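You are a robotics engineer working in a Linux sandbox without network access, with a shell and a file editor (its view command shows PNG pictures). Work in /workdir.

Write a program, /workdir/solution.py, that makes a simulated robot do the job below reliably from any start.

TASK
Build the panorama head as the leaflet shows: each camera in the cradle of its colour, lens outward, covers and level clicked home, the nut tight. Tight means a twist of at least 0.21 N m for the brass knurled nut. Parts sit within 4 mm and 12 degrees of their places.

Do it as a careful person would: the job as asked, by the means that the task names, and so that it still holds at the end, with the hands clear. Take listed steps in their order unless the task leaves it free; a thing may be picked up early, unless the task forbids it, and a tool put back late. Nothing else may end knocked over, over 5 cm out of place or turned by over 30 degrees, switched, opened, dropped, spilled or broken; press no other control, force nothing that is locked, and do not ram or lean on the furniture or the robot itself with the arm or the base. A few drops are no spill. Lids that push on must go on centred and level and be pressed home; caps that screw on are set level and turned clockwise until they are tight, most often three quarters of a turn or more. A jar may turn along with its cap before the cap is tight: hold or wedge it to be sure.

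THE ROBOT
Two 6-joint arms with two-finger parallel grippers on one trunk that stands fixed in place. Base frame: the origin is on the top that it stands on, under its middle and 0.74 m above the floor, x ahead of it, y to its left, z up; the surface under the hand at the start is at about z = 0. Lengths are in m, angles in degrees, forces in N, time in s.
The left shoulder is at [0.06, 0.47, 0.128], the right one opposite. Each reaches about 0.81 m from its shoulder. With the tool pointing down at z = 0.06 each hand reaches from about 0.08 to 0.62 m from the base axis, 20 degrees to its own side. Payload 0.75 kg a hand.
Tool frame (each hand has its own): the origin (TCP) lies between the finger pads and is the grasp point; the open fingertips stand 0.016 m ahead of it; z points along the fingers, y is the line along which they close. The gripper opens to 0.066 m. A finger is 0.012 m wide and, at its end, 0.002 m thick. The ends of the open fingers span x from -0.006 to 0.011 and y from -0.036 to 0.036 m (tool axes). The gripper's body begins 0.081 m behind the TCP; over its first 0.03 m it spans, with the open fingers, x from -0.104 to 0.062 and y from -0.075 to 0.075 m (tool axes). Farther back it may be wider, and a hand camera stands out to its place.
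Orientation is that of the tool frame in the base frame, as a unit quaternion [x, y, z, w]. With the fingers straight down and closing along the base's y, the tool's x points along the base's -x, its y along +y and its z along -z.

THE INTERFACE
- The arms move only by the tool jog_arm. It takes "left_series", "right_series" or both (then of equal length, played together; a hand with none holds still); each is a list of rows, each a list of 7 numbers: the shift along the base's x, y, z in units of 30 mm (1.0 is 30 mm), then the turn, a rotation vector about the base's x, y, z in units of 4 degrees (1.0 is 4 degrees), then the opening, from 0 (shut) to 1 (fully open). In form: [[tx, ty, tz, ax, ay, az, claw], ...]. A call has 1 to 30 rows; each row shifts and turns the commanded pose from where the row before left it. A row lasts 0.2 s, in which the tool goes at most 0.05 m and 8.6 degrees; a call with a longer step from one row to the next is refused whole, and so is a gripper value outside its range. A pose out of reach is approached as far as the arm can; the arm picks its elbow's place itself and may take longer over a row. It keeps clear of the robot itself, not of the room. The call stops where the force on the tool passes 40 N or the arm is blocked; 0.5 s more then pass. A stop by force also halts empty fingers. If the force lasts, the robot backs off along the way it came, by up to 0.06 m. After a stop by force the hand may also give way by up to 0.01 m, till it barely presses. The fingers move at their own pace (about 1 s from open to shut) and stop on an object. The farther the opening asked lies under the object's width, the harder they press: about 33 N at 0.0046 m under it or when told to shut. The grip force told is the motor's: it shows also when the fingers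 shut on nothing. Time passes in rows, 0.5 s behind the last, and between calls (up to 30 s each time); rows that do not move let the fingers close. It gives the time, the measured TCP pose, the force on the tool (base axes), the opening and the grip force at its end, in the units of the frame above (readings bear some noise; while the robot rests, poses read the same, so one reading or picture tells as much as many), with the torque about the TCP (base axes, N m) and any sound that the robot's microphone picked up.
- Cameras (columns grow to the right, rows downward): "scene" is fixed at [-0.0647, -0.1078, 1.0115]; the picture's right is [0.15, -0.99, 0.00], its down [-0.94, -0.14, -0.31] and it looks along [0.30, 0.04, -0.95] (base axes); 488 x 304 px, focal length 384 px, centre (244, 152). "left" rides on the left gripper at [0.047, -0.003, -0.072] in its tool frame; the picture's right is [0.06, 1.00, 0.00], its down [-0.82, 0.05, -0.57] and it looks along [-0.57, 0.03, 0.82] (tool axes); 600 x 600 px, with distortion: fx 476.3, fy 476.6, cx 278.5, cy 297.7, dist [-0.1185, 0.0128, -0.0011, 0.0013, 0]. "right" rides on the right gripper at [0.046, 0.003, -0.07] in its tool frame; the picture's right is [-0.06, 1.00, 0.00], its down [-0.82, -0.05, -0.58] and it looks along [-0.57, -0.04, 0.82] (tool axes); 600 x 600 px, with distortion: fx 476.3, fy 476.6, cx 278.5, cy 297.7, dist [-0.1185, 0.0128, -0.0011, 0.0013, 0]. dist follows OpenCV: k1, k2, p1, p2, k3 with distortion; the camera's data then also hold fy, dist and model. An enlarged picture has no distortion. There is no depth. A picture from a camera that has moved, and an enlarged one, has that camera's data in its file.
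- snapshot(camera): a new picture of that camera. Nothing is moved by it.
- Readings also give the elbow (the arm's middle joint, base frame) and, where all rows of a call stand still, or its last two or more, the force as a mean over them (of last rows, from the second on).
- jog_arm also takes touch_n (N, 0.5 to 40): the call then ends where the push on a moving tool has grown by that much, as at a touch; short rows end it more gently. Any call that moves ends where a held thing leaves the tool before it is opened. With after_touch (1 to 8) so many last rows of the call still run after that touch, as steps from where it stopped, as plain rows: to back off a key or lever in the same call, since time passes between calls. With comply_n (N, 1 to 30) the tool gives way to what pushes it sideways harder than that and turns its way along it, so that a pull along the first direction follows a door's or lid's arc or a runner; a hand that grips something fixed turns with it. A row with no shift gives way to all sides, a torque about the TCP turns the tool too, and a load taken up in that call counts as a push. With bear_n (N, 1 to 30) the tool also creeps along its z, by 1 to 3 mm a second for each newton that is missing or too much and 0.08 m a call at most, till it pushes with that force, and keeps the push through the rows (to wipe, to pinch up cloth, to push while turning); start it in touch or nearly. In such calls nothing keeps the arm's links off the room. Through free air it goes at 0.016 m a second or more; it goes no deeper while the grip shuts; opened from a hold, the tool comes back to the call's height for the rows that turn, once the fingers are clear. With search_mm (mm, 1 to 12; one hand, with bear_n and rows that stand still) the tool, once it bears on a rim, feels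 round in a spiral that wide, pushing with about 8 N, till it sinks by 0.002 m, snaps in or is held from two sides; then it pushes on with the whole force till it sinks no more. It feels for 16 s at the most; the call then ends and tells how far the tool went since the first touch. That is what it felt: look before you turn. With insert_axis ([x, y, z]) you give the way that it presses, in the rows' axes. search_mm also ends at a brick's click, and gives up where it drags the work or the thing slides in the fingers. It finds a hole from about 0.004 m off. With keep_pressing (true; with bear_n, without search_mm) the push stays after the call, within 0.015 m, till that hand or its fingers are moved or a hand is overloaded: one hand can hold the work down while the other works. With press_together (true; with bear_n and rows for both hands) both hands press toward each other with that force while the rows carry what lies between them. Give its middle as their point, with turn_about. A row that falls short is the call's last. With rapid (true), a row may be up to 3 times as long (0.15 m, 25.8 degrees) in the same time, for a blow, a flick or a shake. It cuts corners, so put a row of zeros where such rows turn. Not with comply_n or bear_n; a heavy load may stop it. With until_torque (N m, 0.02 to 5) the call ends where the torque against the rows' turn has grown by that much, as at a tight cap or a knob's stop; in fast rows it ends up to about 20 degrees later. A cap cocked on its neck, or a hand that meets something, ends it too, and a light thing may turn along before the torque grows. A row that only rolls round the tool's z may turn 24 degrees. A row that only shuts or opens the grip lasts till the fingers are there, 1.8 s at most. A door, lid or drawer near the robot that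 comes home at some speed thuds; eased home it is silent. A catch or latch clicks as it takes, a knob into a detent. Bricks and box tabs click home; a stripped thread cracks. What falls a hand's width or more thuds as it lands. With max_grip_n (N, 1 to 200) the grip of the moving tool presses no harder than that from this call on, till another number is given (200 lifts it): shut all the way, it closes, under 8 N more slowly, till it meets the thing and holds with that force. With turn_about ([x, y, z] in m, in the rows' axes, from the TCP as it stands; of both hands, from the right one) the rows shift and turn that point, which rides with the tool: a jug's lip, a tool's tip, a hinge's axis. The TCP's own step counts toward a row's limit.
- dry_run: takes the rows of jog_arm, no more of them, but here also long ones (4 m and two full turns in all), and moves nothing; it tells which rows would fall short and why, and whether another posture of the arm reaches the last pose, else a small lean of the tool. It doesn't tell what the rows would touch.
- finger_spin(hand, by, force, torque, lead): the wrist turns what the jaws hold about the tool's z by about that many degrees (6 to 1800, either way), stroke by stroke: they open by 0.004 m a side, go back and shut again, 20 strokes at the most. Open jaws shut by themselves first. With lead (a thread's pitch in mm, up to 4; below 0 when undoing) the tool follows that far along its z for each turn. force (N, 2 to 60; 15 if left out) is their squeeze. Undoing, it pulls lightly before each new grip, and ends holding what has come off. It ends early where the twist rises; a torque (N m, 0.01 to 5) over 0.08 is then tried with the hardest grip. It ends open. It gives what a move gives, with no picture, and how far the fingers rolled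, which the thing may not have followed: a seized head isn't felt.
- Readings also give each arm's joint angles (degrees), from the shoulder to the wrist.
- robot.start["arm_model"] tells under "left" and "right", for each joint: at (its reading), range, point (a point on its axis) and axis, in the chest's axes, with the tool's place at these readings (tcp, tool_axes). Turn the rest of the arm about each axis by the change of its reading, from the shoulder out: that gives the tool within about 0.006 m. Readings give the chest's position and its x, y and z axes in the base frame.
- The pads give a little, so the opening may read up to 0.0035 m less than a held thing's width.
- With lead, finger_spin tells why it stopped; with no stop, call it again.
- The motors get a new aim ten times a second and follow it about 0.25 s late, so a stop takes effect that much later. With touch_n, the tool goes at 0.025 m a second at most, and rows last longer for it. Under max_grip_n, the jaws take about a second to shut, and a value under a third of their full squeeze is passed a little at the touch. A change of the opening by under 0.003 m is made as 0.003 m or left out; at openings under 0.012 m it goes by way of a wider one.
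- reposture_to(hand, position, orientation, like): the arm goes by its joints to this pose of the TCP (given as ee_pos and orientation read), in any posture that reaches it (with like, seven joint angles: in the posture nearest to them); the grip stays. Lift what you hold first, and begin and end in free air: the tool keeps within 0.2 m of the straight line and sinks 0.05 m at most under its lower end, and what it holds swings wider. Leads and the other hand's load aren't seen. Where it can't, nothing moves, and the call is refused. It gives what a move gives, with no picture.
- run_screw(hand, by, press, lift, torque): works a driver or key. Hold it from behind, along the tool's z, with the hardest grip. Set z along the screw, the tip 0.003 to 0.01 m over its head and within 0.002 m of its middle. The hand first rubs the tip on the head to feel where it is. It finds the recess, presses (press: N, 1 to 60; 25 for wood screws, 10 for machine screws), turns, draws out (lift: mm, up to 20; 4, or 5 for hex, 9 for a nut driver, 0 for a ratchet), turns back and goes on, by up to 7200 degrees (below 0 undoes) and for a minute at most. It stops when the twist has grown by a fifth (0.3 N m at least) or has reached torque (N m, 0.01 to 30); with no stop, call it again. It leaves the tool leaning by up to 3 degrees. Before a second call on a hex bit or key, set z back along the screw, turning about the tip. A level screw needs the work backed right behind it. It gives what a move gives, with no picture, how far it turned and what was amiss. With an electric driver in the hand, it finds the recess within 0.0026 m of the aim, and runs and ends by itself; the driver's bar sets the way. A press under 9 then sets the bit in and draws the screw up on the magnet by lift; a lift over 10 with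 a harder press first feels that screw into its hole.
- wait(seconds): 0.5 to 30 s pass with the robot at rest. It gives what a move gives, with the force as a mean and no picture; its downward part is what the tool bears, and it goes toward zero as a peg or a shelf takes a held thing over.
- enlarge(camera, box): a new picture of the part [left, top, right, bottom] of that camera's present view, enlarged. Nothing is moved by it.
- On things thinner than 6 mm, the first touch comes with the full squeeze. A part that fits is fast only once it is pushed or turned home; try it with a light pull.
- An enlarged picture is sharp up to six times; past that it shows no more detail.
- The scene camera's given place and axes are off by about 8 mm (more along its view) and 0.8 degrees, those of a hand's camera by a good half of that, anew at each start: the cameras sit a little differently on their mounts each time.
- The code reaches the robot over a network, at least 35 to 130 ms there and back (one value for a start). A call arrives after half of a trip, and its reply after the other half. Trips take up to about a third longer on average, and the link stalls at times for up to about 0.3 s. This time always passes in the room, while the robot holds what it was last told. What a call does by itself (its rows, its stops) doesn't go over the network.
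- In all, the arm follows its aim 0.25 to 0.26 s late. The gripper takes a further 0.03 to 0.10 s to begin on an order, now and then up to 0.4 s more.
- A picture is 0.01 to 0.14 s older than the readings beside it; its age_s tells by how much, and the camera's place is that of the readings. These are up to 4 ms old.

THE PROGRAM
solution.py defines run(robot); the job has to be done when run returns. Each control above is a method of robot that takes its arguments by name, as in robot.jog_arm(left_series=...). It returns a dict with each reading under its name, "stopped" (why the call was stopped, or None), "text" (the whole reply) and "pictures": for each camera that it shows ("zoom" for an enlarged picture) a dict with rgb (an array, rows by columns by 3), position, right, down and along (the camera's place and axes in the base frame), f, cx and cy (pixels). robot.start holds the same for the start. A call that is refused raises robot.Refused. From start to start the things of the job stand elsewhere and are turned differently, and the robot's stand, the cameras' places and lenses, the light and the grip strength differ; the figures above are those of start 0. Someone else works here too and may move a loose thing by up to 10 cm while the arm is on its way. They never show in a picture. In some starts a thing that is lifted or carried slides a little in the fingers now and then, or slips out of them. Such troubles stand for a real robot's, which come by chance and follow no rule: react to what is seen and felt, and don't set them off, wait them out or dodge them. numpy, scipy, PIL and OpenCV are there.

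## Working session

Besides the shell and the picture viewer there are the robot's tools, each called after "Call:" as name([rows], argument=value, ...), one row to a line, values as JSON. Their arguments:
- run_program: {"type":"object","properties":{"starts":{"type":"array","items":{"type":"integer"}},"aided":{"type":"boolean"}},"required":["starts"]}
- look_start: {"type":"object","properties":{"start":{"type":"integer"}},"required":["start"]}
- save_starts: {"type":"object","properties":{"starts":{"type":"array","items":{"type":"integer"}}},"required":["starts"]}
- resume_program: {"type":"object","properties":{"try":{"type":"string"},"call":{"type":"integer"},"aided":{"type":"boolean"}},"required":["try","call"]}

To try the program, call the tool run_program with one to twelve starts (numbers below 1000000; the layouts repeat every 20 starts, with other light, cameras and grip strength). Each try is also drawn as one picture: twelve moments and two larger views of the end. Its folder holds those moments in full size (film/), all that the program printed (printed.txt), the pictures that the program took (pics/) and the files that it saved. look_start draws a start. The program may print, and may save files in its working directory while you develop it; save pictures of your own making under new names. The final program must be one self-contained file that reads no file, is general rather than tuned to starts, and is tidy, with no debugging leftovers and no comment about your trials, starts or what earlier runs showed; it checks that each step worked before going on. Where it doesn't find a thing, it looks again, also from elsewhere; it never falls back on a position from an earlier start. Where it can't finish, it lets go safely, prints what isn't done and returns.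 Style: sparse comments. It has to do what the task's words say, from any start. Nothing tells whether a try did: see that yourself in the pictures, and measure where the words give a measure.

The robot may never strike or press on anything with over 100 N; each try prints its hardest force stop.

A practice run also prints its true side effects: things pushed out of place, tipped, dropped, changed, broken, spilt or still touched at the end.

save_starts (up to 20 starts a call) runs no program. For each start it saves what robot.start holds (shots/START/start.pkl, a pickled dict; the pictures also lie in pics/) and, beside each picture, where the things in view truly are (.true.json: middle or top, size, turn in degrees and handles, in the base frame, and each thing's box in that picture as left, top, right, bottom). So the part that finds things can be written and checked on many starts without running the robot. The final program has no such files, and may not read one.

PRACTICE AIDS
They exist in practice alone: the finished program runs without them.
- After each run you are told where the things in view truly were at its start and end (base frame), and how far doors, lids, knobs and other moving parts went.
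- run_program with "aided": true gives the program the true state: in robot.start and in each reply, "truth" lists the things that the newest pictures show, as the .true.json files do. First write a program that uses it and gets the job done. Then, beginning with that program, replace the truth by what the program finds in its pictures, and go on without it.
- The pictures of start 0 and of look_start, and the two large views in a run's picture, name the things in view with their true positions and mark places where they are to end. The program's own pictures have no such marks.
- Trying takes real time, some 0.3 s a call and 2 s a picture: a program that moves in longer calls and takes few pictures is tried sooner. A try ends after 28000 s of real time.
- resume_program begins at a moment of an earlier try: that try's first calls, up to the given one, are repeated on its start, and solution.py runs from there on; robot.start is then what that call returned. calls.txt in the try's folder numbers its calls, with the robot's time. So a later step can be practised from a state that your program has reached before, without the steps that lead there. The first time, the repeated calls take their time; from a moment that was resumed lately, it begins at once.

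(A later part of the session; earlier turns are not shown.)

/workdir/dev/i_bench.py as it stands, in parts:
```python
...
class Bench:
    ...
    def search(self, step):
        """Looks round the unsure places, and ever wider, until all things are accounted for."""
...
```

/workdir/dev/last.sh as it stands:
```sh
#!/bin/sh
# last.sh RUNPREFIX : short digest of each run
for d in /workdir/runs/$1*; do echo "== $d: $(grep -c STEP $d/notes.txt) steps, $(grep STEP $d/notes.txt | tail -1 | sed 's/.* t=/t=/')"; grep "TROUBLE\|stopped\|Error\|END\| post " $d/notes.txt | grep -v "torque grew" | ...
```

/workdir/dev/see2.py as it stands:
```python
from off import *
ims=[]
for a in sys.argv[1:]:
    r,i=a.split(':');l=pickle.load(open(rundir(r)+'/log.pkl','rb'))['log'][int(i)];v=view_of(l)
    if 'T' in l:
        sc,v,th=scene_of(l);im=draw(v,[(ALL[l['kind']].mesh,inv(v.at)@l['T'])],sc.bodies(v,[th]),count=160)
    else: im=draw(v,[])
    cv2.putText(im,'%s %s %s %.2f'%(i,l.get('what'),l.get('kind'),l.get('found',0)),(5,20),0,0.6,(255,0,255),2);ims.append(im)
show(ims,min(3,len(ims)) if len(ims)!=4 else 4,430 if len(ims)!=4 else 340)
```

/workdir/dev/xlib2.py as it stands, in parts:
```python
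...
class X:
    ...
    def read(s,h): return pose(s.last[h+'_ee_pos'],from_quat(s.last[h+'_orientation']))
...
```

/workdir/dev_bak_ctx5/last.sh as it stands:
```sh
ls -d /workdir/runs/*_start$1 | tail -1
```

```bash
cd /workdir/dev; sh last.sh 038 20
```

```text
== /workdir/runs/038_start128: 19 steps, t=1126 cpu=73
  73 post 13.3mm [-47.  -17.1   0. ] [ 0.1 -0.4 -2.2 -0.1  0.   0.5]
  78   ~ stopped in row 2 (right hand): the held thing left the tool; the commanded pose is now the measured one
  78 TROUBLE Setback('the right arm was stopped: stopped in row 2 (right hand): the held thing left the tool; the commanded pose is now the measured o
  88 post 13.3mm [-44.3  -7.8   0. ] [ 0.3 -0.3 -1.  -0.3 -0.1 -0.2]
 104   ~ stopped in row 1 (right hand): the held thing left the tool; the commanded pose is now the measured one
 104 TROUBLE Setback('the right arm was stopped: stopped in row 1 (right hand): the held thing left the tool; the commanded pose is now the measured o
 350 TROUBLE Setback('it is not seen in its seat')
 558 post 7.0mm [-44.3  -7.8   0. ] [ 0.9  0.7 -1.3  0.2 -0.1  0.1]
 702 END 
== /workdir/runs/038_start131: 22 steps, t=1178 cpu=81
 317 TROUBLE Setback('the fingers did not close on it')
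 422 TROUBLE Setback('a pose is out of reach')
 426 TROUBLE Setback('it cannot be fitted as it is held')
 429 TROUBLE Setback('it cannot be fitted as it is held')
 529 post 7.3mm [-44.3  -7.8   0. ] [-0.3 -1.1 -2.2 -0.  -0.4 -0.3]
 643   ~ stopped in row 12 (right hand): the held thing left the tool; the commanded pose is now the measured one
 643 TROUBLE Setback('the right arm was stopped: stopped in row 12 (right hand): the held thing left the tool; the commanded pose is now the measured 
 689 END 
== /workdir/runs/038_start132: 16 steps, t=899 cpu=79
 111 TROUBLE Setback('it is no longer where it was')
 570 END 
== /workdir/runs/038_start133: 17 steps, t=864 cpu=53
 570 END 
== /workdir/runs/038_start134: 18 steps, t=961 cpu=67
 603 END 
== /workdir/runs/038_start135: 17 steps, t=928 cpu=68
 168 TROUBLE Setback('it is no longer where it was')
 610 END 
== /workdir/runs/038_start136: 15 steps, t=825 cpu=63
 564 END 
== /workdir/runs/038_start137: 20 steps, t=1056 cpu=76
 413 TROUBLE Setback('it does not go in')
 431 TROUBLE Setback('it does not go in')
 435 TROUBLE Setback('it cannot be fitted as it is held')
 448 TROUBLE Setback('it is no longer where it was')
 634 END 
== /workdir/runs/038_start138: 16 steps, t=888 cpu=72
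  77 post 13.1mm [-35.   0.   0.] [ 0.3  0.1 -0.2  0.3 -0.1  0.7]
 640 END 
== /workdir/runs/038_start139: 18 steps, t=982 cpu=88
 206 TROUBLE Setback('it is no longer where it was')
 608 END 
== /workdir/runs/038_start148: 16 steps, t=975 cpu=88
 102 post 13.2mm [-47.  -17.1   0. ] [ 0.3 -0.6 -1.9  0.3 -0.5  0.2]
 368 TROUBLE Setback('it is not seen in its seat')
 654 END 
== /workdir/runs/038_start151: 15 steps, t=884 cpu=57
  81 post 13.7mm [-44.3  -7.8   0. ] [-0.1 -0.7  1.3 -0.   0.3 -0.2]
 567 END 
```

View /workdir/runs/038_start128/film.png

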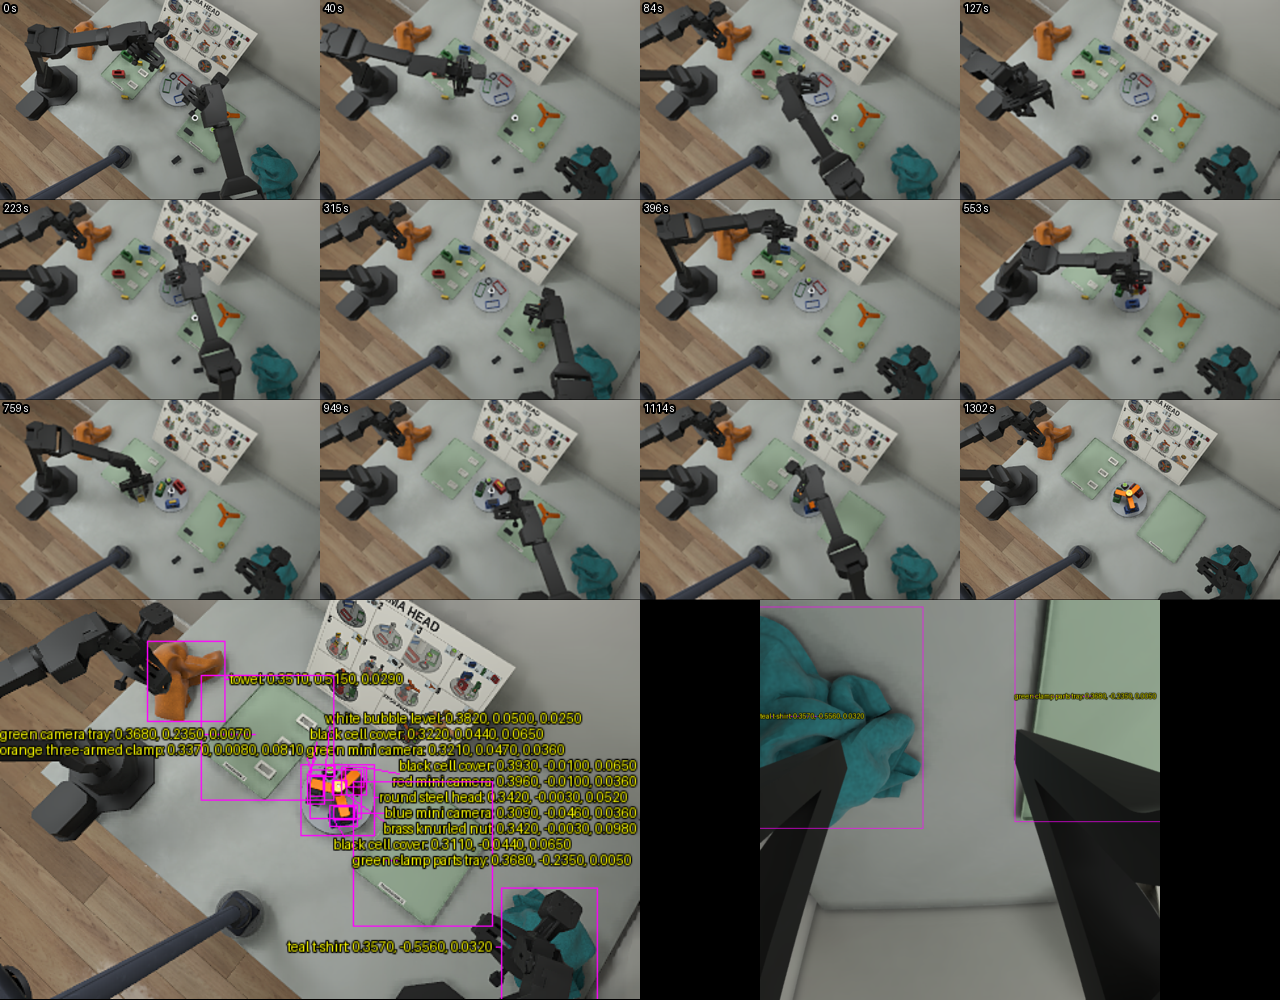

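```bash
cd /workdir/dev && w(){ awk -v a=$2 -v b=$3 '$1>=a && $1<=b' ../runs/$1/notes.txt | grep -v "twins\|shows\|head #\|approach" | cut -c1-115; }; echo 131; w 038_start131 308 317;  w 038_start131 408 422; echo 137; w 038_start137 398 413;  w 038_start137 424 448; echo 128; w 038_start128 343 350; echo 148; w 038_start148 360 368
```

```text
131
 308 inspect #93 cover found 0.98/0 [ 1.5 -0.1 -1.5  1.3  1.2 -0.3]
 310 settled 0.34 [-0.  -0.6 -0.3  0.3 -0.2  0.4] [-0.8  1.9  1.4]
 315 settled 1.78 [ 0.3  0.1 -1.8  0.3 -0.1 -0.3] [-1.7  8.5 -1.1]
 316 grip 0.5mm 21.0mm
 317 TROUBLE Setback('the fingers did not close on it')
 317 STEP the blue camera's cover 2 t=610 cpu=60
 411 in hand #110 cover found 0.71/156 [-0.8 -0.   1.2  4.9 -2.6 -3.1]
 411 base #112 green camera found 0.91/33 [ 0.8  0.4 -0.  -0.1  0.1  0.2]
 413 in hand #113 cover found 0.71/158 [ 0.4  0.2  0.7  1.7 -0.8 -0.7]
 413 base #115 green camera found 0.70/33 [ 0.3  0.3  0.  -0.   0.   0. ]
 421 aimed 0.0mm 19.2mm [ 0.5  1.2 19.2  2.1 -2.  -0.2]
 422 entered 4.7mm [-0.9  0.6  4.7  1.1 -0.9 -0.4] [-7.9 -9.5 -1.9]
 422 TROUBLE Setback('a pose is out of reach')
 422 STEP the green camera's cover 2 t=812 cpu=74
137
 398 in hand #118 cover found 0.91/171 [ 0.  -0.  -0.  -0.1 -0.2 -0.1]
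 398 base #120 red camera found 0.63/35 [0.5 0.  0.  0.  0.  1.1]
 408 aimed 0.0mm 17.5mm [-0.2  0.5 17.5  0.1 -0.9 -0.1]
 409 entered 8.2mm [-0.8 -1.6  8.2 -1.  -0.5 -0.2] [-0.8 -1.1  3.1]
 411 down 5.2mm [ 2.   2.6  5.2  0.5 -0.7 -0.1] [ 0.3  2.3 10.5]
 413 in hand #121 cover found 0.87/133 [ 0.7 -0.2  4.5  2.9 -5.6 -1.1]
 413 borne 7 9.5mm [ 2.9  0.6  9.5  3.  -6.4 -1. ] [-1.1 -1.   6.7] False
 413 TROUBLE Setback('it does not go in')
 413 STEP the red camera's cover 2 t=811 cpu=69
 424 entered 8.1mm [ 1.1  0.1  8.1 -0.1  0.6  0.2] [-1.7 -3.2  2.6]
 426 down 4.8mm [ 1.4  0.7  4.8  0.3 -0.6 -0.2] [3.9 8.2 3.2]
 428 in hand #129 cover found 0.79/160 [-0.4 -0.3  3.8 -0.9  1.3 -0.1]
 428 borne 7 8.7mm [ 1.  -2.6  8.7 -1.2  0.6 -0.3] [-1.3 -4.   6.9] False
 429 down 1.7mm [-0.8 -0.3  1.7 -1.8  0.7 -0.6] [ 4.3  6.6 11.4]
 431 in hand #130 cover found 0.89/150 [ 0.2 -0.3  6.2 -0.1  0.3  0.2]
 431 borne 8 8.2mm [-0.5 -2.8  8.2 -2.2  0.8 -0.5] [-0.8 -3.5  8.2] False
 431 TROUBLE Setback('it does not go in')
 431 STEP the red camera's cover 3 t=838 cpu=70
 435 in hand #131 cover found 0.89/149 [ 0.  -0.1 -0.  -0.2 -0.2 -0. ]
 435 TROUBLE Setback('it cannot be fitted as it is held')
 435 STEP the red camera's cover 4 t=843 cpu=70
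 438 in hand #132 cover found 0.80/149 [-0.  -0.  -0.  -0.1  0.2  0. ]
 441 in hand #133 cover found 0.95/149 [ 0.1 -0.   0.  -0.3 -0.2 -0. ]
 443 set down [-0.8 -0.6 -1.  -0.5  0.3  0.1] [0.4 0.5 7.3]
 445 STEP the red camera's cover 5 t=862 cpu=70
 445 PLAN the red camera's cover left 0.25 True False 0.0mm 42.0mm
 448 inspect #134 cover found 0.01/0 [0. 0. 0. 0. 0. 0.]
 448 TROUBLE Setback('it is no longer where it was')
 448 STEP the red camera's cover 6 t=875 cpu=70
128
 346 pushed 12 [-0.6  0.3 10.2] False 59.1mm
 350 after #84 cell found 0.00/0 [0. 0. 0. 0. 0. 0.]
 350 TROUBLE Setback('it is not seen in its seat')
 350 STEP the green camera's cell 2 t=656 cpu=52
148
 364 pushed 12 [-2.2  0.3 12.4] False 70.0mm
 368 after #101 cell found 0.22/0 [0. 0. 0. 0. 0. 0.]
 368 TROUBLE Setback('it is not seen in its seat')
 368 STEP the red camera's cell 2 t=695 cpu=80
```

```bash
cd /workdir/dev && w(){ awk -v a=$2 -v b=$3 '$1>=a && $1<=b' ../runs/$1/notes.txt | grep -v "twins\|head #\|approach\|candidate" | cut -c1-115; }; echo 128; w 038_start128 312 346 | grep -v "down\|in hand"; w 038_start128 351 375 | grep "cell\|STEP"; echo 148; w 038_start148 330 364| grep -v "down\|in hand";  w 038_start148 369 390 | grep "cell\|STEP"; python see2.py 038_start128:83 038_start128:84 038_start148:100 038_start148:101
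```

```text
128
 312 base #79 green camera found 0.82/78 [ 0.   0.1  0.1  0.  -0.  -0. ]
 320 aimed 0.0mm 29.7mm [ 0.3 -0.6 29.7 -1.1  0.1 -0.1]
 321 entered 25.4mm [ 1.2 -1.6 25.4 -1.1  0.2 -0.1] [-2.   2.8  3.8]
 322 entered 25.4mm [ 1.5 -2.  25.4 -1.1  0.2 -0.1] [-4.1  4.8  6.8]
 327 borne 7 17.7mm [-0.5  3.3 17.7 -2.5 -0.9  0.3] [-0.2  0.6 11.7] False
 331 borne 8 10.2mm [-0.6  3.9 10.2  0.2  0.3  0.5] [-1.4  1.6 11.7] False
 335 borne 14 5.7mm [-0.5  3.8  5.7  0.6  0.6  0.2] [-1.7  1.6 15.3] False
 338 borne 20 1.6mm [-2.8 10.9  1.6  2.   1.1  0.3] [-1.4  1.  17.9] False
 346 pushed 12 [-0.6  0.3 10.2] False 59.1mm
 363 shows cell 0.82 [-0.   0.3  0.1  0.5  0.1  0.4]
 363 shows cell 0.0mm [0. 0. 0. 0. 0. 0.]
 363 PLAN the green camera's cell left 1.36 True False 0.93 32.0mm
 367 inspect #89 cell found 0.70/0 [-0.  -0.3  0.3  0.5  0.2 -0.6]
 374 in hand #90 cell found 0.93/191 [-1.   1.2  0.2 -0.1  0.  -0.1]
148
 332 after #92 cell found 0.74/0 [ 0.2  0.6  0.2 -0.8  0.5 -0.3]
 332 STEP the red camera's cell 1 t=636 cpu=79
 332 PLAN the red camera's cell left 4.95 True False 16.01 32.0mm
 334 inspect #93 cell found 0.94/0 [ 0.4 -0.4  0.2  0.6 -0.3  0.8]
 336 settled 0.90 [-0.6  1.1  0.4  0.2  0.5 -0.4] [-0.6  1.1  0.6]
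 341 settled 0.87 [ 0.5 -0.  -0.9 -1.5  0.8  0. ] [-2.9  1.4  0.5]
 342 grip 31.3mm 32.0mm
 346 base #96 red camera found 0.95/55 [ 0.1 -0.1 -0.   0.1 -0.   0. ]
 348 base #99 red camera found 0.80/41 [ 0.9 -0.1  0.   0.   0.1 -0.2]
 350 aimed 0.0mm 25.3mm [ 0.5  0.1 25.3 -0.4 -0.4 -0. ]
 351 entered 20.4mm [-1.3  0.4 20.4  0.   0.1  0. ] [-3.3  6.2 -0. ]
 356 borne 7 0.1mm [ 0.1  0.7  0.1  0.4 -0.1  0.1] [ 0.8 -2.5  8.3] False
 364 pushed 12 [-2.2  0.3 12.4] False 70.0mm
 382 shows cell 0.68 [-0.6  1.2  0.5  2.3  1.3 -0.4]
 382 STEP the blue camera's cover 1 t=722 cpu=83
```

View /workdir/pics/a.png

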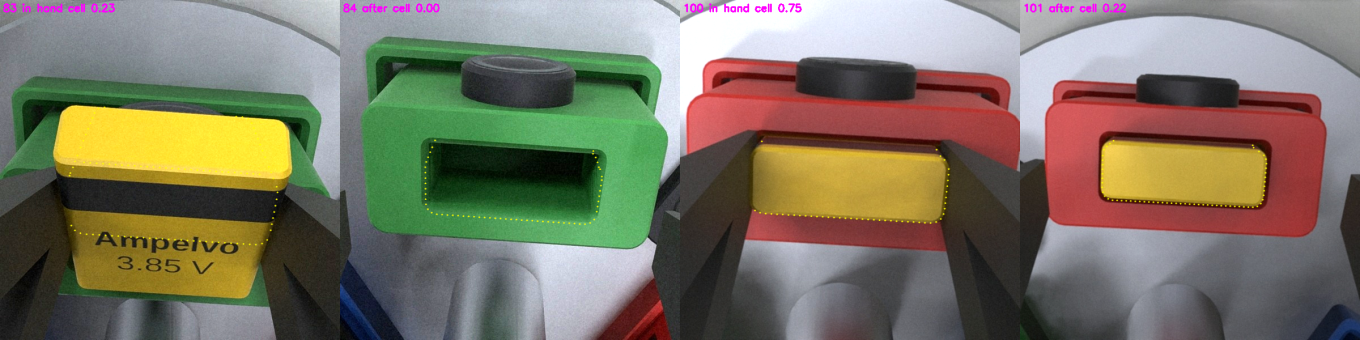

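```bash
cd /workdir/dev && awk '$1>=322 && $1<=338' ../runs/038_start128/notes.txt | grep "in hand" | cut -c1-100; cat > q23.py <<'E'
import glob,re,numpy as np,collections
for f in sorted(glob.glob('/workdir/runs/03[0-9]*/notes.txt')):
    L=open(f).read().split('\n')
    for i,l in enumerate(L[:-1]):
        if ' in hand ' in l and ' borne ' in L[i+1]:
            fo=float(re.search(r'found ([\d.]+)',l).group(1))
            if fo<=0.52:
                end=next((x for x in L[i:] if ' after ' in x or 'TROUBLE' in x),'')
                print(f.split('/')[-2],l[:44],'|',L[i+1].split('[')[0][5:],'|',end[5:45])
E
python q23.py
```

```text
 327 in hand #80 cell found 0.55/82 [-0.2  0.7  3.4 -2.5 -1.   0.2]
 331 in hand #81 cell found 0.28/80 [-0.4  1.5  3.3 -4.1 -1.1  0.3]
 335 in hand #82 cell found 0.18/83 [-0.5  2.2  6.5 -4.4 -1.2 -0.1]
 338 in hand #83 cell found 0.23/137 [ 0.2  0.   0.3  0.4  0.7 -0.7]
030_start25  477 in hand #126 cover found 0.14/94 [-0.1  | borne 7 0.5mm  | after #127 cover found 0.94/0 [ 0.1  1.2
030_start26  478 in hand #137 cover found 0.03/63 [ 0.1  | borne 7 -8.0mm  | after #138 cover found 0.02/0 [0. 0. 0. 
030_start26  721 in hand #219 cover found 0.04/83 [ 0.   | borne 7 -6.9mm  | after #220 cover found 0.04/0 [0. 0. 0. 
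030_start30  339 in hand #97 cover found 0.28/93 [-0.  - | borne 8 0.5mm  | after #98 cover found 0.93/0 [ 0.1  0.2 
030_start47  344 in hand #97 cover found 0.52/159 [ 0.2  | borne 7 1.3mm  | after #98 cover found 0.92/0 [-0.1  0.8 
031_start36  706 in hand #174 cover found 0.45/169 [ 0.1 | borne 7 8.9mm  | TROUBLE Setback('it does not go in')
031_start36  710 in hand #175 cover found 0.47/167 [ 0.2 | borne 8 8.5mm  | TROUBLE Setback('it does not go in')
031_start36  729 in hand #183 cover found 0.46/162 [-0.2 | borne 7 8.7mm  | TROUBLE Setback('it does not go in')
031_start36  755 in hand #193 cover found 0.42/166 [ 0.5 | borne 8 9.6mm  | TROUBLE Setback('it does not go in')
031_start36  801 in hand #204 cover found 0.45/169 [ 0.4 | borne 8 10.7mm  | TROUBLE Setback('it does not go in')
031_start36  826 in hand #213 cover found 0.46/170 [ 0.4 | borne 8 10.7mm  | TROUBLE Setback('it does not go in')
031_start36  888 in hand #232 cover found 0.49/169 [-0.5 | borne 7 8.9mm  | TROUBLE Setback('it does not go in')
031_start36  892 in hand #233 cover found 0.42/170 [-0.7 | borne 8 8.2mm  | TROUBLE Setback('it does not go in')
031_start36  911 in hand #241 cover found 0.43/171 [-0.2 | borne 7 8.7mm  | TROUBLE Setback('it does not go in')
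031_start36  915 in hand #242 cover found 0.51/170 [-0.3 | borne 8 8.9mm  | TROUBLE Setback('it does not go in')
032_start35  780 in hand #194 cover found 0.24/88 [-0.1  | borne 7 0.4mm  | after #195 cover found 0.70/0 [ 1.   1.3
032_start35  889 in hand #220 cover found 0.44/165 [-0.2 | borne 7 1.0mm  | after #221 cover found 0.93/0 [ 0.1 -0.4
032_start36  595 in hand #142 cell found 0.49/94 [-0.    | borne 7 -0.7mm  | after #143 cell found 0.65/0 [ 0.2 -0.3 
032_start37  692 in hand #184 cover found 0.18/91 [ 0.   | borne 7 -0.7mm  | after #185 cover found 0.80/0 [ 0.1 -0.4
033_start21  676 in hand #171 cover found 0.28/170 [-0.1 | borne 7 8.1mm  | after #173 cover found 0.64/0 [ 1.3  0.8
033_start21  679 in hand #172 cover found 0.48/153 [-0.2 | borne 8 -0.9mm  | after #173 cover found 0.64/0 [ 1.3  0.8
033_start29  654 in hand #180 cover found 0.46/156 [-0.1 | borne 7 0.8mm  | after #181 cover found 0.50/0 [-0.9  0. 
033_start38  526 in hand #145 cover found 0.48/168 [-0.1 | borne 7 7.2mm  | after #147 cover found 0.84/0 [-0.8  0.8
033_start38  529 in hand #146 cover found 0.11/88 [-0.1  | borne 8 -1.2mm  | after #147 cover found 0.84/0 [-0.8  0.8
034_start101  363 in hand #112 cover found 0.33/92 [ 0.   | borne 7 1.1mm  | after #113 cover found 0.84/0 [-0.1 -0.7
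034_start112  396 in hand #117 cover found 0.32/93 [-0.1  | borne 7 -0.9mm  | after #118 cover found 0.92/0 [-0.9  0.6
035_start109  437 in hand #115 cover found 0.34/94 [ 0.1  | borne 7 0.9mm  | after #116 cover found 0.81/0 [ 0.4  0.3
035_start110  333 in hand #95 cover found 0.31/94 [-0.2 - | borne 7 0.4mm  | after #96 cover found 0.90/0 [ 0.2  0.1 
035_start113  432 in hand #113 cover found 0.33/94 [ 0.2  | borne 7 0.7mm  | after #114 cover found 0.85/0 [ 0.3 -0.3
035_start115  408 in hand #117 cover found 0.45/152 [-0.1 | borne 7 0.9mm  | after #118 cover found 0.83/0 [ 0.7 -1. 
035_start117  314 in hand #99 cover found 0.52/156 [ 0.   | borne 7 1.0mm  | after #100 cover found 0.70/0 [-1.4 -0.1
036_start117  346 in hand #108 cover found 0.50/155 [ 0.1 | borne 7 0.8mm  | after #109 cover found 0.73/0 [-1.7 -0.7
036_start118  500 in hand #143 cover found 0.44/156 [-0.  | borne 7 0.9mm  | after #144 cover found 0.82/0 [-3.   0.7
036_start118  560 in hand #156 cover found 0.24/89 [-0.1  | borne 7 -0.4mm  | after #157 cover found 0.86/0 [ 0.6 -0.1
036_start118  707 in hand #183 cover found 0.22/92 [ 0.1  | borne 7 -0.4mm  | after #184 cover found 0.96/0 [-0.3  0.4
036_start118  854 in hand #229 cover found 0.00/0 [ 0.  0 | borne 7 -15.7mm  | after #230 cover found 0.01/0 [ 0.  0. -
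036_start118  967 in hand #264 cover found 0.00/0 [ 0. -0 | borne 7 -16.8mm  | after #265 cover found 0.08/0 [0. 0. 0. 
037_start118  391 in hand #116 cover found 0.46/153 [-0.1 | borne 7 0.2mm  | after #117 cover found 0.23/0 [0. 0. 0. 
037_start129  420 in hand #118 cover found 0.15/92 [ 0.   | borne 7 1.3mm  | after #119 cover found 0.87/0 [ 0.7  1.8
038_start128  331 in hand #81 cell found 0.28/80 [-0.4  1 | borne 8 10.2mm  | after #84 cell found 0.00/0 [0. 0. 0. 0.
038_start128  335 in hand #82 cell found 0.18/83 [-0.5  2 | borne 14 5.7mm  | after #84 cell found 0.00/0 [0. 0. 0. 0.
038_start128  338 in hand #83 cell found 0.23/137 [ 0.2   | borne 20 1.6mm  | after #84 cell found 0.00/0 [0. 0. 0. 0.
038_start132  373 in hand #117 cover found 0.27/96 [-0.2  | borne 7 -0.6mm  | after #118 cover found 0.92/0 [-0.8 -0.4
038_start137  355 in hand #103 cover found 0.48/158 [-0.  | borne 7 0.5mm  | after #104 cover found 0.79/0 [-0.5 -1. 
```

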